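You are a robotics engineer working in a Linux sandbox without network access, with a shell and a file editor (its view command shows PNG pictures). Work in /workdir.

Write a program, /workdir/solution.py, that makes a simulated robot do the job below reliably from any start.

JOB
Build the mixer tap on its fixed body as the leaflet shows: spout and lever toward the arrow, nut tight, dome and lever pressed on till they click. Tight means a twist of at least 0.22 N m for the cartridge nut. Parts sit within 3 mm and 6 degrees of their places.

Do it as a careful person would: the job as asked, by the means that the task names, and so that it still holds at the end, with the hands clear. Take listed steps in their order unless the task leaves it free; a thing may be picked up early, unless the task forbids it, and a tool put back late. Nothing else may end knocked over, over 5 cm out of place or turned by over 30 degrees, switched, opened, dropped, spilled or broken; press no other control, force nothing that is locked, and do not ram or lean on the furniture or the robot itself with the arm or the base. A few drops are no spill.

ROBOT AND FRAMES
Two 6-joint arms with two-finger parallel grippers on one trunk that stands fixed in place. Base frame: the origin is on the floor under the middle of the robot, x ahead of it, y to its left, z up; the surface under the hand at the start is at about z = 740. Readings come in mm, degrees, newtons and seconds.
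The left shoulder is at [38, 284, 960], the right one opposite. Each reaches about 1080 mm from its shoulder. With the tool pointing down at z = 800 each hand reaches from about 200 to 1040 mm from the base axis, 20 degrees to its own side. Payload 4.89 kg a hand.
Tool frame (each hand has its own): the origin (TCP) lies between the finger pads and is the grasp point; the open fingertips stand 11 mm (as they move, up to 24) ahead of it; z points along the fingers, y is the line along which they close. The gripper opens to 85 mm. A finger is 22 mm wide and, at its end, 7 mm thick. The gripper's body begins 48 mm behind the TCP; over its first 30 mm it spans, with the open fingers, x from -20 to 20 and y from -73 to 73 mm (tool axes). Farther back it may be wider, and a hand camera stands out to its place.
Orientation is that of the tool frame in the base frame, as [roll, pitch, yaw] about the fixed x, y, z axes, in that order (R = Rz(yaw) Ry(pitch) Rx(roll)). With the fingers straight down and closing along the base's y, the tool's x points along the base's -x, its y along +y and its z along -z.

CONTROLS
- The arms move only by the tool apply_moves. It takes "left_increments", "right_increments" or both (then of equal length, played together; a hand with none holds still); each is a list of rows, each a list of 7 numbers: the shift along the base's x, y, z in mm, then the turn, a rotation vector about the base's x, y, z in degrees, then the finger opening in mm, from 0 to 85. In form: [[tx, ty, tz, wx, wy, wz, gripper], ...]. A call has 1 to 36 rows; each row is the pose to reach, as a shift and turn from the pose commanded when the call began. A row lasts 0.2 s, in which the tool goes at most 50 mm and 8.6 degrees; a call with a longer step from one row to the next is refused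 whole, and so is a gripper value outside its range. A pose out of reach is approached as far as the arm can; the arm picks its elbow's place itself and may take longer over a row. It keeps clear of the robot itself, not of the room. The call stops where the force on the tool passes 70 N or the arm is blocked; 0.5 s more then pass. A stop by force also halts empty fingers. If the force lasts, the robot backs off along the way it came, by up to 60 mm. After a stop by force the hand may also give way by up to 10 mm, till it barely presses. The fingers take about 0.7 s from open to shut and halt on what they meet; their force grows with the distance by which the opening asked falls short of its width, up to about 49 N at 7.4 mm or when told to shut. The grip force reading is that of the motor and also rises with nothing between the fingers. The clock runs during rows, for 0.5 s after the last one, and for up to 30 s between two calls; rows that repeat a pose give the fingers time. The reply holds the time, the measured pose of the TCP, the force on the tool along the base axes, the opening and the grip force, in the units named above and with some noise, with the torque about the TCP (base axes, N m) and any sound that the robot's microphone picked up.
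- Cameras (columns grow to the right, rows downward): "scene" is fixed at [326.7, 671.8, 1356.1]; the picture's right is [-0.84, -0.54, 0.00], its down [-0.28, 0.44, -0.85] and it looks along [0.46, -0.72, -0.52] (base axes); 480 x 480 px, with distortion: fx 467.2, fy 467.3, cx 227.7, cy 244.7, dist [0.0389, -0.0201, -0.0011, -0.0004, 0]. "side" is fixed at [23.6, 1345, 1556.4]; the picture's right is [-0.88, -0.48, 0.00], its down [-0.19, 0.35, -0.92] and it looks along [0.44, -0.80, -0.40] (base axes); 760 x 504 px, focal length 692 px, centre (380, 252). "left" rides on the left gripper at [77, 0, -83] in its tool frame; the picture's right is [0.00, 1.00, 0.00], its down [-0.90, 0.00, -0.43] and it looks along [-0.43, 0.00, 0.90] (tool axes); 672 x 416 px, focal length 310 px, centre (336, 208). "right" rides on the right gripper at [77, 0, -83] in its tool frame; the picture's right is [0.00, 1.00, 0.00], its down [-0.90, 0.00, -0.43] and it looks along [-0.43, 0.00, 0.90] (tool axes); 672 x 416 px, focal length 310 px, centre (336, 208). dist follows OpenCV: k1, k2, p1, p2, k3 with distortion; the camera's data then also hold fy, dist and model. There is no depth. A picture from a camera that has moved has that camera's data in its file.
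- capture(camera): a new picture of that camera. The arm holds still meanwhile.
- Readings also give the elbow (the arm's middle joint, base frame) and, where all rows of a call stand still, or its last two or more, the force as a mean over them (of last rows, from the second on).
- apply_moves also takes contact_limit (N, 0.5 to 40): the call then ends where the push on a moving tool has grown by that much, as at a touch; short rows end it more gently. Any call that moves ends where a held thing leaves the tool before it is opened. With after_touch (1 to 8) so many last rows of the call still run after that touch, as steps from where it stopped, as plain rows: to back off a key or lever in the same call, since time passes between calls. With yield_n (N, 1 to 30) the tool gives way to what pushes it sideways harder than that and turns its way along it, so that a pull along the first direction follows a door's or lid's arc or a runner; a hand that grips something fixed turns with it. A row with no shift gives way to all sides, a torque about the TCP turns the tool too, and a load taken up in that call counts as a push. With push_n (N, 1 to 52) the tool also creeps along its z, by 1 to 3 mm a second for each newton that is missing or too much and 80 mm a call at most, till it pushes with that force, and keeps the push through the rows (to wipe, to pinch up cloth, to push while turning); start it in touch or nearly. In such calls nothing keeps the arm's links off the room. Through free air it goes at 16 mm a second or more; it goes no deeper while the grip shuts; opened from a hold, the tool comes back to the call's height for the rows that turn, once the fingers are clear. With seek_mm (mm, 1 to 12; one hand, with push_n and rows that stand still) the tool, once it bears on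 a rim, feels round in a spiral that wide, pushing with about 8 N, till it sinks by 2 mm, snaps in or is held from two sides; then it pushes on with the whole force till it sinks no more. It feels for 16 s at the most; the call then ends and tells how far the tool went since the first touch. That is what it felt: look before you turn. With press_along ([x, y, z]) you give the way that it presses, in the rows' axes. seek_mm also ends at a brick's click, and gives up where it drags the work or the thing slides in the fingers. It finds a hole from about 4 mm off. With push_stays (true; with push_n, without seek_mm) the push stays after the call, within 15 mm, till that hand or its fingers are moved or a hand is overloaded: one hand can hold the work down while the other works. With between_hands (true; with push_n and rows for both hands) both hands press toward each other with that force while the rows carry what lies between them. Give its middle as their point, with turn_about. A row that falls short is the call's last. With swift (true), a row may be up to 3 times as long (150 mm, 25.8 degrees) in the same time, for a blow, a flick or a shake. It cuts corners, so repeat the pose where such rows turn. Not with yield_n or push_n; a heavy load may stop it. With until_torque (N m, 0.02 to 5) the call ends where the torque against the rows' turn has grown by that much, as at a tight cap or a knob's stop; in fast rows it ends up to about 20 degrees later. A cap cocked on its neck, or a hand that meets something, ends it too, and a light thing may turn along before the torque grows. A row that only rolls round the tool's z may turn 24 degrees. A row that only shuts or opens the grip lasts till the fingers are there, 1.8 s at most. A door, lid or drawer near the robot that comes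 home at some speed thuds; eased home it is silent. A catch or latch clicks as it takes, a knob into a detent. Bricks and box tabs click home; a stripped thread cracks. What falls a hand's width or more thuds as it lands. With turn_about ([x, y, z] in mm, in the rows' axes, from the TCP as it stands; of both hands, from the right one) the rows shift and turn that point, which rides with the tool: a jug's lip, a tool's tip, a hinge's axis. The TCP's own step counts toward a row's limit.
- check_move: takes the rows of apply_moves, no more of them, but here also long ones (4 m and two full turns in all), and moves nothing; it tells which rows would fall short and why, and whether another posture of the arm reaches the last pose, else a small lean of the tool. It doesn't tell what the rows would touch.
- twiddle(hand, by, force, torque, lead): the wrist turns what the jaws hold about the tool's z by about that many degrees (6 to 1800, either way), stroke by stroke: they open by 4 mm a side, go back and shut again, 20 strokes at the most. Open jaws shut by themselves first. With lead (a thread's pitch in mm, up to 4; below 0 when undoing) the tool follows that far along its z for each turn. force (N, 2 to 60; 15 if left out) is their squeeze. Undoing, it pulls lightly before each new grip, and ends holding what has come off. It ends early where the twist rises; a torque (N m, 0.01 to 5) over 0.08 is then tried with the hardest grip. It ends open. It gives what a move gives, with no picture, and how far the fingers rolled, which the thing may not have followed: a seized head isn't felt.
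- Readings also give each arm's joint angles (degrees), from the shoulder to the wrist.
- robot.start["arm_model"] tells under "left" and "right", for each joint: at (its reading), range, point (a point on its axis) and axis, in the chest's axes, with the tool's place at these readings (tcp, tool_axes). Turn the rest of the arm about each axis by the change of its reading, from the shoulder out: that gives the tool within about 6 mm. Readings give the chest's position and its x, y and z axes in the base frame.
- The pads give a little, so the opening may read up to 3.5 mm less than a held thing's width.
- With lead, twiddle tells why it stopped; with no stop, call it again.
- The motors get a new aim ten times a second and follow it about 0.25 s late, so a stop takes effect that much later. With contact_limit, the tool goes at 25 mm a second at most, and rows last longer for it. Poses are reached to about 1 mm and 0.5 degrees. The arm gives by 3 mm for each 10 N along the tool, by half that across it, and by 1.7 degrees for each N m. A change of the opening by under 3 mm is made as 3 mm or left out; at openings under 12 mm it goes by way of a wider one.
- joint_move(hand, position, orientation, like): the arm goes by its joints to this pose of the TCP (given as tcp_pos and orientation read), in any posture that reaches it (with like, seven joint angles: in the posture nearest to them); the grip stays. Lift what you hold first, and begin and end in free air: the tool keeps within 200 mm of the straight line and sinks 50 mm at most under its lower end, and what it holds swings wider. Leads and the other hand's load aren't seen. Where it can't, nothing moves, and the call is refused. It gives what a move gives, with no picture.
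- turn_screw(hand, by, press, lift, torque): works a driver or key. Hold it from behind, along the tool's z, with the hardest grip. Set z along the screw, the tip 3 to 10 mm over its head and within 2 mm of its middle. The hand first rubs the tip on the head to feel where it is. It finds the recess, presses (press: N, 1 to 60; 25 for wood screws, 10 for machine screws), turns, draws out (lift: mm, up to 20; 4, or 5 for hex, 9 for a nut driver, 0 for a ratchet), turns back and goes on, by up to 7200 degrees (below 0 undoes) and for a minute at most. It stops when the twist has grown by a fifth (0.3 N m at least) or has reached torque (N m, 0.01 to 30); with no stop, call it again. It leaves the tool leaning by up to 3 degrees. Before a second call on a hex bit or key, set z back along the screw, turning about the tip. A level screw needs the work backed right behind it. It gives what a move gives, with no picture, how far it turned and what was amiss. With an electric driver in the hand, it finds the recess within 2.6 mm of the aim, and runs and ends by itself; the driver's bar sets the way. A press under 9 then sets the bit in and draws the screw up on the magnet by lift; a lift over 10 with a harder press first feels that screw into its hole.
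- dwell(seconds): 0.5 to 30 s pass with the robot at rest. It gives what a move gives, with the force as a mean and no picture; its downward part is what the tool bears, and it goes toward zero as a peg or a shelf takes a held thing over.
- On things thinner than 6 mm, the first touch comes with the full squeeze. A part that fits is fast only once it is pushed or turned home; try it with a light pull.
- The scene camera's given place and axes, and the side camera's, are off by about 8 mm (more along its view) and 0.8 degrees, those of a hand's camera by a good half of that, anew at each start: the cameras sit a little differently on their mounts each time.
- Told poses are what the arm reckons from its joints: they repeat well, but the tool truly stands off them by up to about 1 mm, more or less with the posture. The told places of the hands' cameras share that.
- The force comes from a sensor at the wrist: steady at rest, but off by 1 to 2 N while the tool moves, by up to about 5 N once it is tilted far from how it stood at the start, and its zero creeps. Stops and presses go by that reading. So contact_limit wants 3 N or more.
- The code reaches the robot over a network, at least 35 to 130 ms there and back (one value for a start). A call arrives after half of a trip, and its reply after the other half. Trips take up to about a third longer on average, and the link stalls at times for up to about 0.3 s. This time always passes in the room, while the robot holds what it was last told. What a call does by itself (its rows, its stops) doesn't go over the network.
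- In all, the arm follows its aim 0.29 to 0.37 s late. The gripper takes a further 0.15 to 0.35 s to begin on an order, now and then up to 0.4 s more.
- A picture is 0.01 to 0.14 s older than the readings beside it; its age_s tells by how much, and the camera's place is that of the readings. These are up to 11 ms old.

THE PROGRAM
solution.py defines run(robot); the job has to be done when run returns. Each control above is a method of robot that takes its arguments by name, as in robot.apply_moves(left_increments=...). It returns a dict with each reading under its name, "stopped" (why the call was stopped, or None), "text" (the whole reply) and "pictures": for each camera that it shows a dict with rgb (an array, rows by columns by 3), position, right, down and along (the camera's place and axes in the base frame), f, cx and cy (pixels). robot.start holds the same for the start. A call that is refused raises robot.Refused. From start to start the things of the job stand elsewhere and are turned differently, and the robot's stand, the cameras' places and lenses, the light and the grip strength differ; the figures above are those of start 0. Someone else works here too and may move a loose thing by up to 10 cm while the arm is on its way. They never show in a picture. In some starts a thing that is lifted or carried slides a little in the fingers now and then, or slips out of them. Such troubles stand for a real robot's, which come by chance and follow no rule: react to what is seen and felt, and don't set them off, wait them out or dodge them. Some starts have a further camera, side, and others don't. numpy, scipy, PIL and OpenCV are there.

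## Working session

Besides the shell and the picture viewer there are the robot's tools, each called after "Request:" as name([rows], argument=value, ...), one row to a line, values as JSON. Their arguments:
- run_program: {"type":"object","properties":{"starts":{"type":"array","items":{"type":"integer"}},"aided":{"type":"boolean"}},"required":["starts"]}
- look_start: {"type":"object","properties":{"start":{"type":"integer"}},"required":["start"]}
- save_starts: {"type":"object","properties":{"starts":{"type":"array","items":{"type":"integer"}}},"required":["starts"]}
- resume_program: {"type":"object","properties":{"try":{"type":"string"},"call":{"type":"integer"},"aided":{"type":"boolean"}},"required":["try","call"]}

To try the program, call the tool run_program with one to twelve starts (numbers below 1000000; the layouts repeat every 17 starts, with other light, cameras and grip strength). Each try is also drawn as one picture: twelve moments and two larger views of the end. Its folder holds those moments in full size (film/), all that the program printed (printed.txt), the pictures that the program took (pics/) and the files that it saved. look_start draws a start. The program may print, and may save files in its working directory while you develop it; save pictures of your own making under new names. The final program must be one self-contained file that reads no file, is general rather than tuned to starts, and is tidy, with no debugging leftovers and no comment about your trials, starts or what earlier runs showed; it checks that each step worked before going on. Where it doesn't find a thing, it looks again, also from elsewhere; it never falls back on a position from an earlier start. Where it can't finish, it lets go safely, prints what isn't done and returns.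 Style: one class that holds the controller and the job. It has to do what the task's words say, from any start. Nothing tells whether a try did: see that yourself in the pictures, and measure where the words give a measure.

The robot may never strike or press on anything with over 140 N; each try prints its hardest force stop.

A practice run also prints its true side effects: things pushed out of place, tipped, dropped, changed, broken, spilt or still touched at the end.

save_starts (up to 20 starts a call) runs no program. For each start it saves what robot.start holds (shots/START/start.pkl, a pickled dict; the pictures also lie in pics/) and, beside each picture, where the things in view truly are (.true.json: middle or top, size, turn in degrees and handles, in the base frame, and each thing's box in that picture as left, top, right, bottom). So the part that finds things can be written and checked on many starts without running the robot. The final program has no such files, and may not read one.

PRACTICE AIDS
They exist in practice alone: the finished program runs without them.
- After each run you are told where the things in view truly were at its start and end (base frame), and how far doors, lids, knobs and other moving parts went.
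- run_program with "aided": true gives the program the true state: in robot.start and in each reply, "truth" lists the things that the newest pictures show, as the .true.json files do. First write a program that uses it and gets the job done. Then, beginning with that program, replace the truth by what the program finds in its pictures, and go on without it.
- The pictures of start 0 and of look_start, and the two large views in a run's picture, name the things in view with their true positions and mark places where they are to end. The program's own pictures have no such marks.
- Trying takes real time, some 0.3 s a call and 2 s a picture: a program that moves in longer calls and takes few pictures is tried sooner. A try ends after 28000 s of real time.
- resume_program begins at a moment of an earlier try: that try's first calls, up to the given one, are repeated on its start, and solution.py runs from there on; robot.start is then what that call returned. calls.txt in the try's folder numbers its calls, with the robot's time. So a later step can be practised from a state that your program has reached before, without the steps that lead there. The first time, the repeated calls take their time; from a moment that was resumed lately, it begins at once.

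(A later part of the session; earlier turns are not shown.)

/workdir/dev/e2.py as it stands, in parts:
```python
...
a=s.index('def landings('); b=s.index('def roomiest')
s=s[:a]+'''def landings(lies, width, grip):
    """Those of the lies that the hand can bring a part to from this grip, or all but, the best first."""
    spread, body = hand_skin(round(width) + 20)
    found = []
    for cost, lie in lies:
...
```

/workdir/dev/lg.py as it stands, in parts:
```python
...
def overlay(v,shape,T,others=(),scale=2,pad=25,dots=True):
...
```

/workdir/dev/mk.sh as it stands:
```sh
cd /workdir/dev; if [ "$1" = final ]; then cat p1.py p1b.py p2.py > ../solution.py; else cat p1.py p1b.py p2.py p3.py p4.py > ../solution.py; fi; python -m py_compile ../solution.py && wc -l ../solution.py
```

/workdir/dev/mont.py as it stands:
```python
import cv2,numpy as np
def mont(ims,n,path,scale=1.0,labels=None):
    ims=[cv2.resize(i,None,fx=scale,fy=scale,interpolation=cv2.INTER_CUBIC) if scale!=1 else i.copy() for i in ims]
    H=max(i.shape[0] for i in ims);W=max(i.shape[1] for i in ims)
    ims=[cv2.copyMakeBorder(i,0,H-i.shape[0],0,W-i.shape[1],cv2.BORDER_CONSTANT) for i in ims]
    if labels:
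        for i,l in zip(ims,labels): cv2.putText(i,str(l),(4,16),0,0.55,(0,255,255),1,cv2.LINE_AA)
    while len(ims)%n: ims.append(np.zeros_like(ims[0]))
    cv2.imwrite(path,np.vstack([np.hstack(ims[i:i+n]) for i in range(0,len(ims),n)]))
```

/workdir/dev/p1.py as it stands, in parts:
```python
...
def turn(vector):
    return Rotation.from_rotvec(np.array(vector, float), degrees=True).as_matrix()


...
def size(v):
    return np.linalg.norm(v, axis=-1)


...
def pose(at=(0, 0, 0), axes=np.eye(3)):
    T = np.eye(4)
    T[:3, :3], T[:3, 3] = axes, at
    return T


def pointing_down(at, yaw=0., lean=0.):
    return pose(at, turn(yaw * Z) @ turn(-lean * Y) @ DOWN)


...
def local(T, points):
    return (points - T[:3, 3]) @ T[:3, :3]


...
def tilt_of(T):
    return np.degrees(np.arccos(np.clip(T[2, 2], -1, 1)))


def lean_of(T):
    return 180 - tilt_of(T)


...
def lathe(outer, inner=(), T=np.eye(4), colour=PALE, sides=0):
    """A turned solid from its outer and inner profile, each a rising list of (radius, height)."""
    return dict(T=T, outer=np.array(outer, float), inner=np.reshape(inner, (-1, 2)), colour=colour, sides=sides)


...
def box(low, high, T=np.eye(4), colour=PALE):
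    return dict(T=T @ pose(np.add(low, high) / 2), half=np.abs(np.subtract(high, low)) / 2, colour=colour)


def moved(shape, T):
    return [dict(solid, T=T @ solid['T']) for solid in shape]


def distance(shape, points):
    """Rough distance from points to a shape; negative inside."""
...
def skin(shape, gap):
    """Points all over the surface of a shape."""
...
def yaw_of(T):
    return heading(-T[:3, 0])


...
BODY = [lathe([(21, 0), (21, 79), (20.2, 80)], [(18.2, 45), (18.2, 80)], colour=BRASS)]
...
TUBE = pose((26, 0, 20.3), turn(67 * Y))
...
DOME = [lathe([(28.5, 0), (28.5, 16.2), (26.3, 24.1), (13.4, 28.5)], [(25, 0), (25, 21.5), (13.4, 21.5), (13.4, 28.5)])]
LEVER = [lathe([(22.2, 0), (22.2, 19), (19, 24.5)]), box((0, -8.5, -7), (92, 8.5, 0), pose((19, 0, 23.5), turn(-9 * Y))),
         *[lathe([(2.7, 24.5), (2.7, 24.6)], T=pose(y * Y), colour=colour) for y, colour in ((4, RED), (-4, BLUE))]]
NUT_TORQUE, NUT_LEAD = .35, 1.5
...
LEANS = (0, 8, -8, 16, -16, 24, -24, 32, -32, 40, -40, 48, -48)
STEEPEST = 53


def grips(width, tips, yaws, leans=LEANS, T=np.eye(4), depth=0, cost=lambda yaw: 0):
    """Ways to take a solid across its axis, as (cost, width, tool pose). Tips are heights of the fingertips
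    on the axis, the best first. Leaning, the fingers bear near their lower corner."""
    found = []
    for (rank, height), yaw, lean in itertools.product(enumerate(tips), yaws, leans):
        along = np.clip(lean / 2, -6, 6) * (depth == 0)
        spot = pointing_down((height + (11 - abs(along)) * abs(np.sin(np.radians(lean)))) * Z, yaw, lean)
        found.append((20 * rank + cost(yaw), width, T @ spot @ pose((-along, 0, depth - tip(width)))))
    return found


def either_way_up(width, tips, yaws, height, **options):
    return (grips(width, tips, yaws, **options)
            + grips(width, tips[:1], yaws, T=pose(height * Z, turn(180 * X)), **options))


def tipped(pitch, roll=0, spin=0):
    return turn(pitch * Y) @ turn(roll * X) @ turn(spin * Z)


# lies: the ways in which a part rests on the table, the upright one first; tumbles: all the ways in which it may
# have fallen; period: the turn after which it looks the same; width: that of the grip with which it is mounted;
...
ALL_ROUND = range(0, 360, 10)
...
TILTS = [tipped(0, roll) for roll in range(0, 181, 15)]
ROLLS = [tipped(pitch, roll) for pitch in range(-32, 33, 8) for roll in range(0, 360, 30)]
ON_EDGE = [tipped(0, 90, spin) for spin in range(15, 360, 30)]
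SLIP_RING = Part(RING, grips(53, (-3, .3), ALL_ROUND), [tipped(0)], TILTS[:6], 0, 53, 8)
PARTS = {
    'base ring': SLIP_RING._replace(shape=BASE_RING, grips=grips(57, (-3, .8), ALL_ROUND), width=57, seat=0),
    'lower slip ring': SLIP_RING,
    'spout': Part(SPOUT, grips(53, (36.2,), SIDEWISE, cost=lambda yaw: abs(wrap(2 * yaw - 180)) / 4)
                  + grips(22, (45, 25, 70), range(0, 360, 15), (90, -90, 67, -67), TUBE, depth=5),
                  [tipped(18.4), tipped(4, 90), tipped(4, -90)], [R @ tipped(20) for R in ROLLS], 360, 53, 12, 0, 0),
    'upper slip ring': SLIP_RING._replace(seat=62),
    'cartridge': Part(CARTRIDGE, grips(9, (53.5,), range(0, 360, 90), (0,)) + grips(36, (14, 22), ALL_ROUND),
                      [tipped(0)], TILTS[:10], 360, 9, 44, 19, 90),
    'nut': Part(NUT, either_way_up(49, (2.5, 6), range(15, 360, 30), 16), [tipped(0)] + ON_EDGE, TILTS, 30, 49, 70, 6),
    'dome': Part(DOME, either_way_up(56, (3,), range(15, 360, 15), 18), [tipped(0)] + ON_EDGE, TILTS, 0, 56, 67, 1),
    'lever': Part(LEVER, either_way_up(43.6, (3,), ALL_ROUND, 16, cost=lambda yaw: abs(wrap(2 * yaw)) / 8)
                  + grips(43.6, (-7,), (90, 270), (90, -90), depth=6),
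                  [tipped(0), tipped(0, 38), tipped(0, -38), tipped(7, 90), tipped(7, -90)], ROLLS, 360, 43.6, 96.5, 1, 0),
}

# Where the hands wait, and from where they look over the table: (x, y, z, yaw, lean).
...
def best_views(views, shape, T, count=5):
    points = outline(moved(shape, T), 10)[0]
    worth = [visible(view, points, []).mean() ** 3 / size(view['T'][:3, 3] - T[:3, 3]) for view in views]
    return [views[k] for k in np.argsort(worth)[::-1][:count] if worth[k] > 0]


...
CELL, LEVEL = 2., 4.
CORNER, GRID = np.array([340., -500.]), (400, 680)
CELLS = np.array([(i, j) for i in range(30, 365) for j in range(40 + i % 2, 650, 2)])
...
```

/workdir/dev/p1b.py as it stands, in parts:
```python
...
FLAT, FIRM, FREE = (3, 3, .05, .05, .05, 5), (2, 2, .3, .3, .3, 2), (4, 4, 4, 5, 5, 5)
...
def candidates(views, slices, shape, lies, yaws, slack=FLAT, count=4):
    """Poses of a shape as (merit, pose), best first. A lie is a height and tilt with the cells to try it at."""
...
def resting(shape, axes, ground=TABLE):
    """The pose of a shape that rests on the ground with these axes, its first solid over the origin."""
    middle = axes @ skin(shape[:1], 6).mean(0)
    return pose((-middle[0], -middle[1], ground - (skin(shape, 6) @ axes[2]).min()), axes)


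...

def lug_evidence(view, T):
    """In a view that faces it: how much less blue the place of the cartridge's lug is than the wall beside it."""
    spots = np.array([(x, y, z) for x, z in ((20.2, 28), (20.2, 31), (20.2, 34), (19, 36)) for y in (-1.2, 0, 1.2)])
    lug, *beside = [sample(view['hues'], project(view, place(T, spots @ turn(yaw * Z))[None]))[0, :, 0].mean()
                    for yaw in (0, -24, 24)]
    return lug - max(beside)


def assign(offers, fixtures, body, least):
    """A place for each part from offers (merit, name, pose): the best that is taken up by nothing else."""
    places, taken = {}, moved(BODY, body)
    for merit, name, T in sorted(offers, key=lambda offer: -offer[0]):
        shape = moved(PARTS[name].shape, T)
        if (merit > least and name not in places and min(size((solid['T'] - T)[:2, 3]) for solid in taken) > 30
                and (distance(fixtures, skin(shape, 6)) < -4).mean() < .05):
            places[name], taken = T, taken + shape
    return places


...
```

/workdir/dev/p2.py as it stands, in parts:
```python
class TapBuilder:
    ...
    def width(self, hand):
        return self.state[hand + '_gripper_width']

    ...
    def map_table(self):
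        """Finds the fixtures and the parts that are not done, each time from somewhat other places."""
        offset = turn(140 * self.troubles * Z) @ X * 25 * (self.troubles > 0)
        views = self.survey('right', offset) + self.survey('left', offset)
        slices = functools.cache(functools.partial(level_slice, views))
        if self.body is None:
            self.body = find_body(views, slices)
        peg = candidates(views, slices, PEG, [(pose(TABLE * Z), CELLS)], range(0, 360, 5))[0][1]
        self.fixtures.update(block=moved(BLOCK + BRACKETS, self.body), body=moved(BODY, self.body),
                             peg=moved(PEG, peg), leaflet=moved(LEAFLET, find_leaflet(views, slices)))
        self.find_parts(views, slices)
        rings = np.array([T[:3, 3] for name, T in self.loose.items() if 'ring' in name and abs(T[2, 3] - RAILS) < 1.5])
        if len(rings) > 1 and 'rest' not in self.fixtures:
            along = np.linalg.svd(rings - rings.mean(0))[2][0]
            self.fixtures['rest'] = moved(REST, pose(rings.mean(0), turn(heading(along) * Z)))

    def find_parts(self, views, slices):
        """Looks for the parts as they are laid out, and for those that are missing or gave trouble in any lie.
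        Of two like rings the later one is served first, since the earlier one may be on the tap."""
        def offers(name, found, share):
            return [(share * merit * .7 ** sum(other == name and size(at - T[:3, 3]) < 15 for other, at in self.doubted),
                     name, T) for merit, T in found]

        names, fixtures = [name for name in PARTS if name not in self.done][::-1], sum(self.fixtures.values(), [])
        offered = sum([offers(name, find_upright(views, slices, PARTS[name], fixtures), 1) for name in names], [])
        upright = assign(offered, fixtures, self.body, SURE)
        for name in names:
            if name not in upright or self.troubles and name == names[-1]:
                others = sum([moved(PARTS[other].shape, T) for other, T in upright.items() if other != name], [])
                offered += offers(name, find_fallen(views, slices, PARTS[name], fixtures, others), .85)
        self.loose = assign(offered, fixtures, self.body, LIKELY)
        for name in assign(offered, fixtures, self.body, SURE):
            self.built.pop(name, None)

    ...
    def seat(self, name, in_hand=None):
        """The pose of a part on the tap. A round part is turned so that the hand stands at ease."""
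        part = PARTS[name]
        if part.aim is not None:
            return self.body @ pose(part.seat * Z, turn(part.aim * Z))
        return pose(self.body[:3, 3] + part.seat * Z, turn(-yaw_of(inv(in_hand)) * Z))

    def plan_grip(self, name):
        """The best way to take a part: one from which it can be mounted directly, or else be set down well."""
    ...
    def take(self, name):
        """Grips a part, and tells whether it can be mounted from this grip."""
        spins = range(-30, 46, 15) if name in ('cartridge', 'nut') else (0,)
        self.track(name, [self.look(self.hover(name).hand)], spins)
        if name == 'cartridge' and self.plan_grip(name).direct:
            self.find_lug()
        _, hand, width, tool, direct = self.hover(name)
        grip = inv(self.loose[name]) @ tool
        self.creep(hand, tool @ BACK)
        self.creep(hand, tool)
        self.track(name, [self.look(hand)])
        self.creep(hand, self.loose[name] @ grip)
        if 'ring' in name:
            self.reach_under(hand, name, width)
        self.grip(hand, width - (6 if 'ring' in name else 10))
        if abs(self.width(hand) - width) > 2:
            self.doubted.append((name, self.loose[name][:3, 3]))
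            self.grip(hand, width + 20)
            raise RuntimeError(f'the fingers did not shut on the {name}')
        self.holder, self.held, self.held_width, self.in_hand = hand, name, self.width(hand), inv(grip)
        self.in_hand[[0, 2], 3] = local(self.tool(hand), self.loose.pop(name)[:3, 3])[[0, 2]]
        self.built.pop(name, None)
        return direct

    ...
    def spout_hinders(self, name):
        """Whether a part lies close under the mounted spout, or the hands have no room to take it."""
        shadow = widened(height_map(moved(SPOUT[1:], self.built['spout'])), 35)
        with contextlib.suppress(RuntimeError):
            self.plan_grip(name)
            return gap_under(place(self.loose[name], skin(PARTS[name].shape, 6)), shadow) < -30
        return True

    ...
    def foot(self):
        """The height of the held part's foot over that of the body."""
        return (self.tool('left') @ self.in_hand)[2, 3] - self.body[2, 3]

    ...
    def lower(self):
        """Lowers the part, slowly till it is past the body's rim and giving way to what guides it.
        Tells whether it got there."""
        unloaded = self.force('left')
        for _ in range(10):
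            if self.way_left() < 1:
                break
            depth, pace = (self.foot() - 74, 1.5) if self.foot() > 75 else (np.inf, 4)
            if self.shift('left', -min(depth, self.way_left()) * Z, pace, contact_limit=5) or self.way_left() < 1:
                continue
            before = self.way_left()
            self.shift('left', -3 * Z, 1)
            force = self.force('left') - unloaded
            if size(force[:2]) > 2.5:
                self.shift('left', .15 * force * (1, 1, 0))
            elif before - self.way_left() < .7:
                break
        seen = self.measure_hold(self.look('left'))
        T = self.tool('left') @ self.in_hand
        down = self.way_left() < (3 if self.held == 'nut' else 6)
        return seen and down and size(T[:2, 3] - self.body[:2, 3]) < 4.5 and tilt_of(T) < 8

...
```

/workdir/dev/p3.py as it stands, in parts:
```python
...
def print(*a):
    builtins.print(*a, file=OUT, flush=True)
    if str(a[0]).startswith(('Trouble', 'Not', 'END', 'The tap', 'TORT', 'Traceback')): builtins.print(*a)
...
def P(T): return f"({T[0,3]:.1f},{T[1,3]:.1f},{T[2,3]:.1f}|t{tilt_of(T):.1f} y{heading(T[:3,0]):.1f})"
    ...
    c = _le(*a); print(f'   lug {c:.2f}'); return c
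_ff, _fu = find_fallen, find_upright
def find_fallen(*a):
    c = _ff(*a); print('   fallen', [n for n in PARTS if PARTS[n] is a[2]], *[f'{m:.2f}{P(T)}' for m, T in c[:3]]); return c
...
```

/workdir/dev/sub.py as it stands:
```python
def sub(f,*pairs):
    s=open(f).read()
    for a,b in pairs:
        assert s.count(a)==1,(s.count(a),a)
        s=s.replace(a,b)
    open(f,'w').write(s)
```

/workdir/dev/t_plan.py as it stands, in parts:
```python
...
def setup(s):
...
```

```bash
cd /workdir/dev && cat > e3.py <<'EOF'
from sub import sub
sub('p2.py',("(3 if self.held == 'nut' else 6)","(6 if self.foot() < 72 else 3)"))
sub('p1.py',
("""LEVER = [lathe([(22.2, 0), (22.2, 19), (19, 24.5)]), box((0, -8.5, -7), (92, 8.5, 0), pose((19, 0, 23.5), turn(-9 * Y))),
""","""ARM = pose((19.5, 0, 20), turn(81 * Y))
LEVER = [lathe([(22.2, 0), (22.2, 19), (19, 24.5)]), box((-3.5, -8.5, 0), (3.5, 8.5, 92), ARM),
"""),
("""                  + grips(43.6, (-7,), (90, 270), (90, -90), depth=6),
""","""                  + grips(43.6, (-7,), (90, 270), (90, -90), depth=6)
                  + grips(17, (10, 35, 60), (0, 180), ACROSS, ARM, depth=4, cost=lambda yaw: 60)
                  + grips(7, (10, 35, 60), (90, 270), ACROSS, ARM, depth=7, cost=lambda yaw: 60),
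"""),
("range(0, 360, 15), (90, -90, 67, -67), TUBE, depth=5)","range(0, 360, 15), ACROSS, TUBE, depth=5)"),
("STEEPEST = 53\n","ACROSS = (90, -90, 67, -67)\nSTEEPEST = 53\n"))
EOF
python e3.py && python t_lies.py lever && cat > t_l2.py <<'EOF'
exec(open('t_plan.py').read().split("if __name__")[0])
def PT(T): return f"({T[0,3]:.0f},{T[1,3]:.0f},{T[2,3]:.0f}|l{lean_of(T):.0f} y{yaw_of(T):.0f})"
CASES={'spout':[tipped(4,90),tipped(4,-90),tipped(18.4)],'cartridge':[tipped(0,90),tipped(0)],'nut':[tipped(0,90,15),tipped(0,180),tipped(0)],'dome':[tipped(0,90),tipped(0,180),tipped(0)],
 'lever':[tipped(7,90),tipped(7,-90),tipped(-4.4,180),tipped(0)],'upper slip ring':[tipped(0)],'base ring':[tipped(0)]}
rng=np.random.default_rng(1)
name=sys.argv[1]; part=PARTS[name]; N=int(sys.argv[2])
for axes in CASES[name]:
    fails=[];n=0
    while n<N:
        b=setup(rng.integers(17)); src=b.loose[name][:2,3]
        for o in PARTS:
            if o==name: break
            b.built[o]=b.seat(o,inv(pointing_down((0,0,0)))); del b.loose[o]; b.done.append(o)
        xy=src+rng.uniform(0,1)*(b.body[:2,3]-src)+rng.normal(0,35,2)
        T=pose((*xy,0),turn(rng.uniform(0,360)*Z))@resting(part.shape,axes)
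        low=[s for k,v in b.fixtures.items() for s in v]+sum([moved(PARTS[k].shape,v) for k,v in [*b.loose.items(),*b.built.items()] if k!=name],[])
        if distance(low,skin(moved(part.shape,T),5)).min()<0: continue
        n+=1; b.loose[name]=T
        if 'spout' in b.done and b.spout_hinders(name):
            b.built['spout']=b.seat('spout')@pose(axes=turn(-np.copysign(50, local(b.seat('spout'), T[:3, 3])[1])*Z))
        try: b.plan_grip(name)
        except RuntimeError:
            near=min([(distance(v,skin(moved(part.shape,T),5)).min(),k) for k,v in [*b.fixtures.items()]+[(k,moved(PARTS[k].shape,v)) for k,v in b.loose.items() if k!=name]])
            fails.append(f'{near[1]} {near[0]:.0f}')
    print(name,f't{tilt_of(pose(axes=axes)):.0f}',f'{len(fails)}/{N}',fails,flush=True)
EOF
(python t_l2.py lever 20; python t_l2.py spout 20; python t_l2.py 'upper slip ring' 30) > /tmp/o1 2>&1 & (python t_l2.py nut 20; python t_l2.py dome 20; python t_l2.py cartridge 20) > /tmp/o2 2>&1; wait; cat /tmp/o1 /tmp/o2
```

```text
lever t90 l c283 w44 l7>t38 l52; r c285 w44 l7>t38 l52; l c285 w44 l7>t38 l52; l c283 w44 l7>t38 l52; l c282 w44 l7>t38 l52; l c282 w44 l7>t38 l52;
lever t90 l c283 w44 l7>t38 l52; l c282 w44 l7>t38 l52; l c282 w44 l7>t38 l52; l c283 w44 l7>t38 l52; r c285 w44 l7>t38 l52; l c285 w44 l7>t38 l52;
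lever t176 l c542 w44 l42>t90 l51; l c541 w44 l42>t90 l51; l c542 w44 l42>t90 l51; l c543 w44 l42>t90 l51; l c542 w44 l42>t90 l51; l c541 w44 l42>t90 l51;
lever t90 0/20 []
lever t90 4/20 ['leaflet 61', 'block 22', 'leaflet 9', 'leaflet 18']
lever t176 0/20 []
lever t0 0/20 []
spout t90 0/20 []
spout t90 0/20 []
spout t18 0/20 []
upper slip ring t0 0/30 []
nut t90 6/20 ['block 5', 'block 1', 'block 6', 'block 8', 'block 51', 'block 4']
nut t180 1/20 ['block 2']
nut t0 0/20 []
dome t90 6/20 ['leaflet 22', 'block 10', 'block 16', 'block 15', 'rest 0', 'block 0']
dome t180 0/20 []
dome t0 0/20 []
cartridge t90 8/20 ['rest 3', 'block 11', 'block 0', 'nut 5', 'block 2', 'leaflet 39', 'dome 44', 'block 12']
cartridge t0 0/20 []
```

```bash
cd /workdir/dev && cat > e4.py <<'EOF'
from sub import sub
sub('p1.py',
("""def tipped(pitch, roll=0, spin=0):
    return turn(pitch * Y) @ turn(roll * X) @ turn(spin * Z)
""","""def when_lying(width, middle, length):
    \"\"\"Ways to take a turned part that lies on its side: across it, or by its two ends.\"\"\"
    ends = [pose(length / 2 * Z, turn(spin * Z) @ tipped(90)) for spin in range(0, 360, 15)]
    return (grips(width, (middle - 11,), range(15, 360, 15 if width < 40 else 30), ACROSS, depth=6)
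            + sum([grips(length, (-4,), (90, 270), (0,), T, cost=lambda yaw: 60) for T in ends], []))
"""),
("""def grips(width, tips""","""def tipped(pitch, roll=0, spin=0):
    return turn(pitch * Y) @ turn(roll * X) @ turn(spin * Z)


def grips(width, tips"""),
("range(15, 360, 15 if width < 40 else 30)","range(15, 360, 30)"),
("""grips(9, (53.5,), range(0, 360, 90), (0,)) + grips(36, (14, 22), ALL_ROUND),
                      [tipped(0)], TILTS[:10]""","""grips(9, (53.5,), range(0, 360, 90), (0,)) + grips(36, (14, 22), ALL_ROUND)
                      + when_lying(36, 16, 70), [tipped(0)], TILTS[:10]"""),
("""either_way_up(49, (2.5, 6), range(15, 360, 30), 16), [tipped(0)] + ON_EDGE, TILTS, 30, 49, 70, 6),""",
"""either_way_up(49, (2.5, 6), range(15, 360, 30), 16) + when_lying(49, 8, 16),
                [tipped(0)] + ON_EDGE, TILTS, 30, 49, 70, 6),"""),
("""either_way_up(56, (3,), range(15, 360, 15), 18), [tipped(0)] + ON_EDGE, TILTS, 0, 56, 67, 1),""",
"""either_way_up(56, (3,), range(15, 360, 15), 18) + when_lying(56, 8, 28),
                 [tipped(0)] + ON_EDGE, TILTS, 0, 56, 67, 1),"""),
)
EOF
python e4.py && (python t_l2.py nut 20; python t_lies.py nut cartridge dome) > /tmp/o1 2>&1 & (sleep 1; python t_l2.py dome 20; python t_l2.py cartridge 40) > /tmp/o2 2>&1; wait; cat /tmp/o1 /tmp/o2
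```

```text
nut t90 0/20 []
nut t180 1/20 ['block 2']
nut t0 0/20 []
nut t90 l c162 w49 l42>t0 l48; r c164 w49 l42>t0 l48; l c164 w49 l42>t0 l48; l c162 w49 l42>t0 l48; l c161 w49 l42>t0 l48; l c161 w49 l42>t0 l48;
nut t180 l c520 w49 l40>t90 l50; l c520 w49 l40>t90 l50; l c520 w49 l40>t90 l50; l c520 w49 l40>t90 l50; l c520 w49 l40>t90 l50; l c520 w49 l48>t90 l42;
cartridge t90 l c162 w36 l50>t0 l40; r c161 w36 l50>t0 l40; l c161 w36 l50>t0 l40; l c162 w36 l50>t0 l40; l c161 w36 l42>t0 l48; l c161 w36 l42>t0 l48;
cartridge t90 l c162 w36 l50>t0 l40; r c161 w36 l50>t0 l40; l c161 w36 l50>t0 l40; l c162 w36 l50>t0 l40; l c161 w36 l42>t0 l48; l c161 w36 l42>t0 l48;
cartridge t90 l c162 w36 l50>t0 l40; r c161 w36 l50>t0 l40; l c161 w36 l50>t0 l40; l c162 w36 l50>t0 l40; l c161 w36 l42>t0 l48; l c161 w36 l42>t0 l48;
dome t90 l c162 w56 l42>t0 l48; r c164 w56 l42>t0 l48; l c164 w56 l42>t0 l48; l c162 w56 l42>t0 l48; l c161 w56 l42>t0 l48; l c161 w56 l42>t0 l48;
dome t180 l c520 w56 l40>t90 l50; l c520 w56 l40>t90 l50; l c520 w56 l40>t90 l50; l c520 w56 l40>t90 l50; l c520 w56 l40>t90 l50; l c520 w56 l48>t90 l42;
dome t160 l c503 w56 l29>t90 l42; l c502 w56 l29>t90 l42; l c502 w56 l29>t90 l42; l c503 w56 l29>t90 l42; l c502 w56 l29>t90 l42; l c502 w56 l29>t90 l42;
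dome t90 1/20 ['block 0']
dome t180 0/20 []
dome t0 0/20 []
cartridge t90 0/40 []
cartridge t0 0/40 []
```

```bash
cd /workdir/dev && python - <<'EOF'
from sub import sub
sub('p2.py',("if abs(self.width(hand) - width) > 2:","if abs(self.width(hand) - width) > 3:"))
EOF
cat > p4.py <<'EOF'
TORTURE = {'base ring': [('drop', 560, 150, 60, [10, 20, 0])], 'spout': [('tap', 0, 20)], 'upper slip ring': [('tap', 0, 0)], 'cartridge': [('tap', 0, 0)],
           'nut': [('drop', 560, 150, 90, [0, 50, 0])], 'dome': [('tap', 0, 0)], 'lever': [('tap', 0, 15)]}
EOF
sh mk.sh
```

```text
1404 ../solution.py
```

Request:
run_program(starts=[62])

```text
start 62: the program ran to its end; ended at 1154 s after 437 calls; force stops 0; side effects: none; picture: runs/025_start62/film.png
truly, at the start (base frame, mm): base ring middle [628.0, -53.0, 765.0], turned -56.0 degrees; slip ring middle [676.0, -123.0, 763.0], turned -56.0 degrees; slip ring middle [724.0, -193.0, 763.0], turned -56.0 degrees; swivel spout middle [592.0, 284.0, 768.0], turned -4.0 degrees; tap cartridge middle [637.0, 207.0, 775.0], turned -11.0 degrees; cartridge nut middle [612.0, 116.0, 748.0], turned 156.0 degrees; dome cover middle [908.0, -149.0, 754.0], turned -176.0 degrees; tap lever middle [892.0, 335.0, 759.0], turned 27.0 degrees; spout peg middle [688.0, 389.0, 775.0], turned -70.0 degrees; ring rest middle [676.0, -123.0, 750.0], turned -56.0 degrees
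truly, at the end (base frame, mm): base ring middle [775.0, 120.0, 782.0], turned -12.0 degrees; slip ring middle [775.0, 120.0, 788.0], turned 176.0 degrees; slip ring middle [724.0, -193.0, 763.0], turned -56.0 degrees; swivel spout middle [740.0, 204.0, 866.0], turned -68.0 degrees; tap cartridge middle [637.0, 207.0, 775.0], turned -11.0 degrees; cartridge nut middle [612.0, 116.0, 748.0], turned 156.0 degrees; dome cover middle [908.0, -149.0, 754.0], turned -176.0 degrees; tap lever middle [892.0, 335.0, 759.0], turned 27.0 degrees; spout peg middle [688.0, 389.0, 775.0], turned -70.0 degrees
TORTURE base ring drop [560, 150, 60, [10, 20, 0]]
Trouble with the base ring: tortured.
TORTURE spout tap [0, 20]
Trouble with the spout: tortured.
Trouble with the spout: the spout was not found.
Trouble with the spout: no hand has room.
Trouble with the spout: no hand has room.
Trouble with the spout: the spout was not found.
Trouble with the spout: the spout was not found.
Trouble with the spout: the spout was not found.
Not done: spout, upper slip ring, cartridge, nut, dome, lever.
END t=1154 cpu=722 pics=160 troubles=8
```

```bash
cd /workdir/runs; grep -v "^   \(hold\|measure_tap\|lug\|force\)\|push_n" 025_start62/log.txt | cut -c1-260 | awk '/TORTURE spout/{f=1} f' | grep -v "upright \['\(lever\|dome\|nut\|cartr\|upper\)" | head -60
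```

```text
TORTURE spout tap [0, 20]
present ('spout',) [164] t=388 cpu=88
Trouble with the spout: tortured.
map_table () [174] t=406 cpu=89
   upright ['spout'] 0.13(721.1,236.1,744.0|t9.8 y-88.5) 0.13(982.3,-111.3,749.2|t15.7 y91.9) 0.12(999.0,-128.0,746.7|t16.6 y94.1)
   fallen ['spout'] 0.19(765.0,134.0,902.9|t167.9 y104.3) 0.17(709.5,214.8,760.6|t83.4 y-77.4) 0.17(1030.6,-107.9,785.4|t120.0 y100.2)
   body (774.4,117.8,778.0|t0.0 y90.3) upper slip ring(723.8,-193.3,761.0|t0.0 y-0.0) nut(611.1,114.6,740.0|t0.0 y6.1) lever(931.0,352.8,740.0|t0.0 y-153.7) cartridge(636.8,206.8,740.0|t0.0 y164.9) dome(908.2,-149.0,740.0|t0.0 y-0.0) ['base ring', 'lower slip 
lies_on_tap ('spout',) [218] t=497 cpu=193
   find_on_tap x21 pic[70] q0.25 d[ 0.61  0.03 -0.    0.   -0.    0.31] -> (775.0,117.8,790.0|t0.0 y102.6)
   ON TAP spout dz -0.0 yaw 12.3
Trouble with the spout: the spout was not found.
map_table () [220] t=530 cpu=197
   upright ['spout'] 0.12(979.9,-104.5,750.5|t20.2 y86.9) 0.12(999.5,-105.0,745.6|t11.7 y96.9) 0.12(1001.2,-139.4,744.7|t16.1 y96.1)
   fallen ['spout'] 0.22(970.6,785.0,829.5|t97.2 y51.4) 0.17(1010.9,-88.9,765.0|t83.1 y77.1) 0.16(1027.7,-117.9,765.4|t87.4 y86.7)
   body (774.4,117.8,778.0|t0.0 y90.3) upper slip ring(723.8,-193.5,761.0|t0.0 y0.0) nut(610.9,114.6,740.0|t0.0 y6.0) lever(931.2,352.8,740.0|t0.0 y-153.5) cartridge(636.9,207.2,740.0|t0.0 y88.8) dome(908.1,-149.4,740.0|t0.0 y-0.0) spout(970.6,785.0,829.5|t97.
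lies_on_tap ('spout',) [261] t=622 cpu=299
   find_on_tap x21 pic[88] q0.26 d[ 0.45  0.04 -0.    0.    0.    0.16] -> (774.9,117.8,790.0|t0.0 y102.5)
   ON TAP spout dz -0.0 yaw 12.2
take ('spout',) [263] t=654 cpu=301
Trouble with the spout: no hand has room.
map_table () [263] t=654 cpu=301
   upright ['spout'] 0.13(729.3,221.2,762.9|t18.5 y-94.3) 0.12(981.9,-109.5,749.4|t15.2 y92.8) 0.12(983.6,-79.1,746.7|t16.3 y88.3)
   fallen ['spout'] 0.36(972.3,792.3,831.6|t96.7 y51.0) 0.16(1015.0,-103.9,766.7|t89.3 y81.5) 0.16(1016.9,-123.7,766.4|t90.1 y82.0)
   body (774.4,117.8,778.0|t0.0 y90.3) upper slip ring(723.6,-193.4,761.0|t0.0 y-0.0) nut(610.9,114.6,740.0|t0.0 y6.4) cartridge(636.5,207.0,740.0|t0.0 y72.1) lever(931.1,352.6,740.0|t0.0 y-153.5) dome(908.4,-149.1,740.0|t0.0 y-0.0) spout(972.3,792.3,831.6|t96
lies_on_tap ('spout',) [304] t=743 cpu=403
   find_on_tap x21 pic[106] q0.26 d[ 0.44  0.08 -0.    0.    0.    0.27] -> (774.9,117.8,790.0|t0.0 y102.6)
   ON TAP spout dz -0.0 yaw 12.3
take ('spout',) [306] t=776 cpu=406
Trouble with the spout: no hand has room.
map_table () [306] t=776 cpu=406
   upright ['spout'] 0.14(982.4,-103.6,749.6|t17.4 y86.1) 0.12(996.6,-128.7,749.2|t18.5 y93.1) 0.12(985.1,-83.0,743.5|t18.0 y84.0)
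   fallen ['spout'] 0.17(1025.0,-118.4,766.1|t84.8 y82.3) 0.16(967.0,-116.5,779.9|t94.6 y103.9) 0.16(1024.1,-110.5,778.3|t106.8 y104.0)
   body (774.4,117.8,778.0|t0.0 y90.3) upper slip ring(723.8,-193.6,761.0|t0.0 y0.0) nut(611.0,114.8,740.0|t0.0 y6.5) lever(930.8,352.9,740.0|t0.0 y-153.6) dome(908.1,-149.2,740.0|t0.0 y-0.0) cartridge(636.7,207.0,740.0|t0.0 y90.2) ['base ring', 'lower slip ri
lies_on_tap ('spout',) [347] t=867 cpu=507
   find_on_tap x21 pic[124] q0.25 d[ 0.54 -0.06 -0.    0.    0.    0.24] -> (775.0,117.7,790.0|t0.0 y102.5)
   ON TAP spout dz -0.0 yaw 12.2
Trouble with the spout: the spout was not found.
map_table () [349] t=900 cpu=511
   upright ['spout'] 0.12(997.8,-102.9,747.0|t13.8 y95.7) 0.12(998.8,-125.2,747.0|t16.5 y95.8) 0.11(981.1,-105.6,749.8|t16.2 y91.5)
   fallen ['spout'] 0.20(762.3,134.9,906.7|t166.7 y102.1) 0.18(737.2,98.1,767.3|t86.1 y2.0) 0.17(1028.0,-120.3,764.2|t88.1 y88.0)
   body (774.4,117.8,778.0|t0.0 y90.3) upper slip ring(723.9,-193.4,761.0|t0.0 y0.0) nut(610.8,114.6,740.0|t0.0 y6.4) lever(931.0,352.7,740.0|t0.0 y-153.5) cartridge(636.6,207.0,740.0|t0.0 y162.9) dome(908.5,-149.0,740.0|t0.0 y-0.0) ['base ring', 'lower slip r
lies_on_tap ('spout',) [390] t=990 cpu=615
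   find_on_tap x21 pic[142] q0.25 d[ 0.19  0.04  0.   -0.   -0.    0.15] -> (774.6,117.8,790.0|t0.0 y120.5)
   ON TAP spout dz 0.0 yaw 30.1
Trouble with the spout: the spout was not found.
map_table () [392] t=1023 cpu=618
   upright ['spout'] 0.12(981.7,-80.8,749.2|t20.7 y82.2) 0.12(987.1,-128.2,744.3|t17.8 y94.4) 0.12(730.3,218.2,758.5|t17.3 y-95.1)
   fallen ['spout'] 0.18(1018.8,-122.2,764.5|t93.1 y83.2) 0.16(745.4,53.0,768.3|t89.3 y148.5) 0.16(1017.7,-104.0,765.0|t89.7 y83.9)
   body (774.4,117.8,778.0|t0.0 y90.3) upper slip ring(723.8,-193.4,761.0|t0.0 y-0.0) nut(611.1,114.7,740.0|t0.0 y6.0) lever(931.0,352.7,740.0|t0.0 y-153.5) cartridge(636.9,206.7,740.0|t0.0 y166.2) dome(908.0,-149.4,740.0|t0.0 y0.0) ['base ring', 'lower slip r
lies_on_tap ('spout',) [433] t=1112 cpu=719
   find_on_tap x21 pic[160] q0.24 d[-0.48  0.39  0.   -0.   -0.   -0.69] -> (773.9,118.1,790.0|t0.0 y113.6)
   ON TAP spout dz 0.0 yaw 23.3
Trouble with the spout: the spout was not found.
Not done: spout, upper slip ring, cartridge, nut, dome, lever.
END t=1154 cpu=722 pics=160 troubles=8
```

View /workdir/runs/025_start62/film.png

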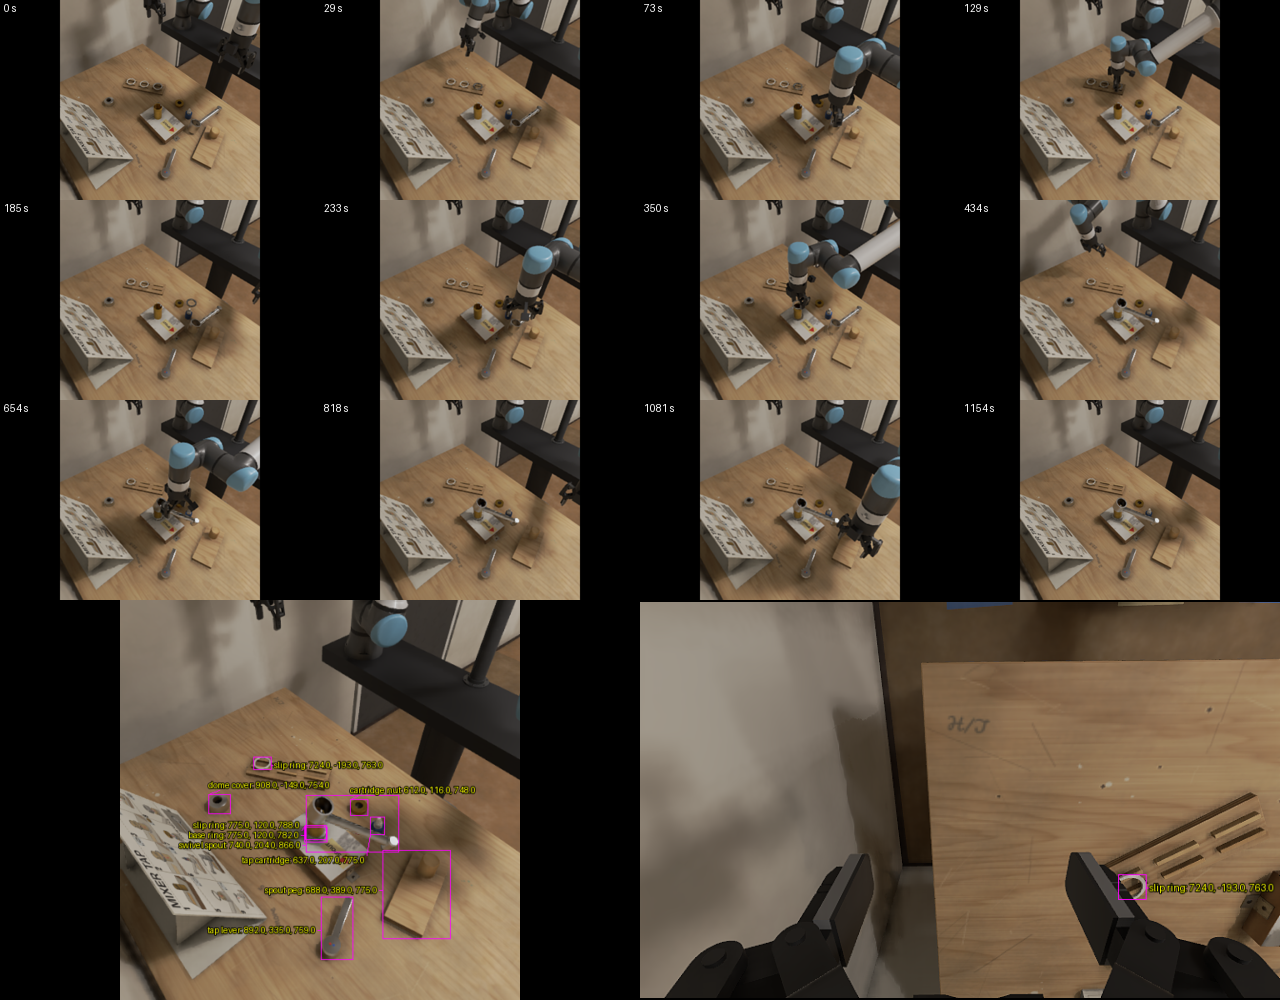

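```bash
cd /workdir/dev && python lg.py 62 2 2 r70 r65 r67 r60 && cat t_fall.py t_ontap.py
```

```text
from lg import *
def setup(tag,first):
    r=Run(tag); views=[r.raw(n) for n in range(first,first+17)]
    slices=functools.cache(functools.partial(level_slice,views))
    return r,views,slices
if __name__=='__main__':
    tag,first,name=sys.argv[1],int(sys.argv[2]),sys.argv[3]
    r,views,slices=setup(tag,first); t0=time.time()
    body=find_body(views,slices)
    peg = candidates(views, slices, PEG, [(pose(TABLE * Z), CELLS)], range(0, 360, 5))[0][1]
    fx=moved(BLOCK+BRACKETS+BODY,body)+moved(PEG,peg)+moved(LEAFLET, find_leaflet(views, slices))
    print('body',P(body),time.time()-t0)
    others=[]
    for n,p in PARTS.items():
        if n=='lower slip ring': continue
        c=find_upright(views,slices,p,fx); print(n,*[f'{m:.2f}{P(T)}' for m,T in c[:3]],f'{time.time()-t0:.0f}')
        if n!=name and c[0][0]>.4: others+=moved(p.shape,c[0][1])
    c=find_fallen(views,slices,PARTS[name],fx,others); print(f'{time.time()-t0:.0f}')
    for m,T in c: print(f'{m:.2f}{P(T)} up{T[2,:3]}')
    T=c[0][1]; mont([overlay(v,PARTS[name].shape,T,fx,2) for v in best_views(views,PARTS[name].shape,T,6)],3,f'/tmp/f{tag}.png')
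from lg import *
import re
names=list(PARTS)
def seat(body,n):
    p=PARTS[n]; return body@pose(p.seat*Z,turn((p.aim or 0)*Z))
res={}
for tag in sys.argv[1:]:
    r=Run(tag); L=open(r.d+'/log.txt').read().split('\n')
    for i,l in enumerate(L):
        if 'ON TAP' not in l: continue
        name=l.split('ON TAP ')[1].split(' [')[0]; n=int(re.search(r'pic\[(\d+)',L[i-1]).group(1))
        e=r.best(n,'measure_tap'); v=r.view(e['views'][0]); k=names.index(name)
        for var,body in (('upd',e['T']),('old',e['T0'])):
          for j in (k,k+1):
            if j>7: continue
            others=moved(BODY,body)+sum([moved(PARTS[m].shape,seat(body,m)) for m in names[:j]],[])
            S=seat(body,names[j])
            T,q=best_fit([v],PARTS[names[j]].shape,S,[(0,0,z,0,0,0) for z in (-4,0,4)],(.02,.02,9,.02,.02,9),others)
            res.setdefault((names[j],'present' if j==k else 'absent',var),[]).append(f'{T[2,3]-S[2,3]:.1f}/{q:.2f}')
for k in sorted(res,key=lambda k:(names.index(k[0]),k[2],k[1])): print(k,*res[k])
```

View /tmp/a.png

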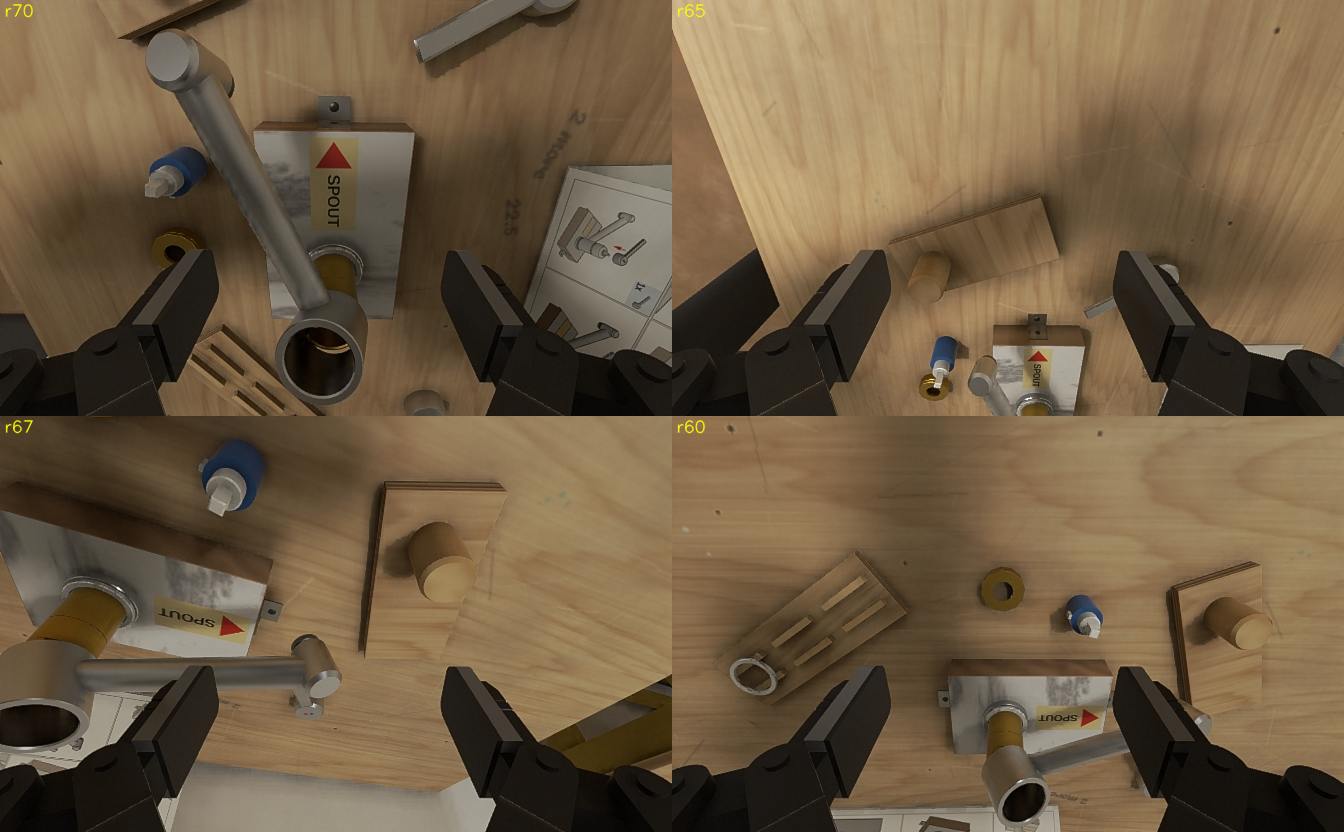

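```bash
cd /workdir/dev && cat > e5.py <<'EOF'
from sub import sub
sub('p1b.py',
("""def lug_evidence(view, T):""",'''def find_lodged(views, slices, part, body):
    """Poses of a part that may have lodged on the tap short of its seat."""
    cells = CELLS[size(CORNER + CELLS * CELL - body[:2, 3]) < 16]
    heights = body[2, 3] + np.arange(part.seat + 8, max(part.seat, 80) + 25, 8)
    lies = [(pose(z * Z, tipped(pitch)), cells) for z in heights for pitch in (0, 14, 28)]
    return candidates(views, slices, part.shape, lies, range(0, 360, 4), FREE, 6)


def lug_evidence(view, T):'''),
("""    places, taken = {}, moved(BODY, body)
    for merit, name, T in sorted(offers, key=lambda offer: -offer[0]):
        shape = moved(PARTS[name].shape, T)
        if (merit > least and name not in places and min(size((solid['T'] - T)[:2, 3]) for solid in taken) > 30
                and (distance(fixtures, skin(shape, 6)) < -4).mean() < .05):
""","""    places, taken = {}, []
    for merit, name, T in sorted(offers, key=lambda offer: -offer[0]):
        shape, at = moved(PARTS[name].shape, T), local(body, T[:3, 3])
        if (merit > least and name not in places and all(size((solid['T'] - T)[:2, 3]) > 30 for solid in taken)
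                and (size(at[:2]) > 30 or at[2] > PARTS[name].seat + PARTS[name].proud + 4)
                and (distance(fixtures, skin(shape, 6)) < -4).mean() < .05):
"""),
("""the best that is taken up by nothing else.\"\"\"""","""the best that is free and is not a seat on the tap.\"\"\""""))
sub('p2.py',
("""        for name in names:
            if name not in upright or self.troubles and name == names[-1]:
""","""        if names[-1] not in upright:
            offered += offers(names[-1], find_lodged(views, slices, PARTS[names[-1]], self.body), 1)
        for name in names:
            if name not in upright or self.troubles and name == names[-1]:
"""),
("offset = turn(140 * self.troubles * Z) @ X * 25 * (self.troubles > 0)","offset = turn(140 * self.troubles * Z) @ (25, 0, 20) * (self.troubles > 0)"))
sub('p3.py',("_ff, _fu = find_fallen, find_upright\n","""_ff, _fu, _fl = find_fallen, find_upright, find_lodged
def find_lodged(*a):
    c = _fl(*a); print('   lodged', *[f'{m:.2f}{P(T)}' for m, T in c[:3]]); return c
"""))
EOF
python e5.py && cat > t_lodge.py <<'EOF'
from t_fall import *
for arg in sys.argv[1:]:
    tag,first,names=arg.split(':'); r,views,slices=setup(tag,int(first))
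    e=[e for e in r.log if e['who']=='measure_tap'][0]; body=e['T']
    for name in names.split(','):
        t0=time.time(); c=find_lodged(views,slices,PARTS[name],body)
        print(tag,first,name,f'seat {778+PARTS[name].seat+PARTS[name].proud+4}',P(body),*[f'{m:.2f}{P(T)}' for m,T in c[:4]],f'{time.time()-t0:.0f}s',flush=True)
T=c[0][1]; mont([overlay(v,PARTS[name].shape,T,[],2) for v in best_views(views,PARTS[name].shape,T,3)],3,'/tmp/a.png')
EOF
grep -n "^map_table\|pic\[" ../runs/024_start59/log.txt | grep -A3 map_table | cut -c1-90 | head -30; python t_lodge.py 62:71:spout 62:89:spout 62:53:spout
```

```text
1:map_table () [0] t=0 cpu=1
5:   track x1 pic[18] q0.77 d[ 0.27 -0.28 -0.01  0.    0.    0.  ] -> (622.9,-25.3,761.0|t
7:   track x1 pic[19] q0.82 d[-0.    0.27 -0.03  0.01  0.01  0.  ] -> (622.9,-25.0,761.0|t
10:   hold x2 pic[20] stiff q0.78 d[-0.22 -0.26 -0.09  0.   -0.   -0.01] best q0.79 d[-0.3
--
45:map_table () [103] t=228 cpu=54
56:   track x1 pic[49] q0.55 d[-0.02 -0.5   0.14  0.03  0.01  0.28] -> (744.6,279.6,748.1|
58:   track x1 pic[50] q0.67 d[-0.91  0.05  0.81  0.34  0.05  0.24] -> (743.7,279.6,748.9|
61:   hold x2 pic[51] stiff q0.66 d[-0.05 -0.22 -0.05 -0.   -0.   -0.41] best q0.66 d[-0.0
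--
129:map_table () [264] t=592 cpu=214
139:   track x6 pic[90] q0.72 d[-0.65  0.16 -0.05  0.   -0.02 -0.28] -> (544.2,98.8,756.5|
142:   track x1 pic[91] q0.65 d[ 0.69  0.21 -0.08 -0.   -0.08  0.11] -> (544.9,99.0,756.4|
145:   hold x2 pic[92] stiff q0.67 d[-0.49 -0.09  0.22  0.    0.   -0.  ] best q0.69 d[-0.
--
248:map_table () [498] t=1234 cpu=286
255:   track x1 pic[140] q0.51 d[-0.03 -0.34 -0.04  0.02 -0.06 -0.11] -> (582.1,264.4,761.
257:   track x1 pic[141] q0.45 d[-0.9   0.65 -0.18 -0.02  0.05 -0.05] -> (581.2,265.1,761.
260:   hold x28 pic[142] stiff q0.43 d[-0.32  0.04  0.29 -0.   -0.    0.53] best q0.46 d[ 
264:map_table () [565] t=1409 cpu=365
271:map_table () [618] t=1552 cpu=433
277:map_table () [662] t=1645 cpu=510
283:map_table () [704] t=1762 cpu=550
289:map_table () [746] t=1879 cpu=592
295:   find_on_tap x3 pic[228] q0.62 d[ 0.92  1.06  0.   -0.    0.    0.38] -> (726.1,120.
298:   find_on_tap x3 pic[229] q0.65 d[ 0.35  1.03 -0.   -0.    0.   -0.24] -> (725.6,120.
62 71 spout seat 794 (774.3,117.8,778.0|t0.0 y90.3) 0.47(774.5,117.6,852.8|t23.6 y111.5) 0.27(772.1,121.6,850.4|t17.2 y107.6) 0.27(771.7,113.5,855.7|t26.5 y106.5) 0.22(774.0,122.4,834.8|t15.8 y113.0) 24s
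62 89 spout seat 794 (774.3,117.8,778.0|t0.0 y90.3) 0.45(774.2,117.5,852.7|t23.3 y111.7) 0.43(774.2,117.1,853.0|t23.8 y111.2) 0.33(774.8,122.0,849.3|t17.6 y113.6) 0.21(774.9,126.5,841.9|t15.9 y114.9) 22s
62 53 spout seat 794 (774.3,117.8,778.0|t0.0 y90.3) 0.50(774.2,117.6,852.8|t23.3 y111.5) 0.45(773.9,117.5,852.9|t23.3 y111.5) 0.31(774.3,122.1,849.4|t17.1 y113.7) 0.21(772.8,125.8,850.2|t13.4 y115.0) 24s
```

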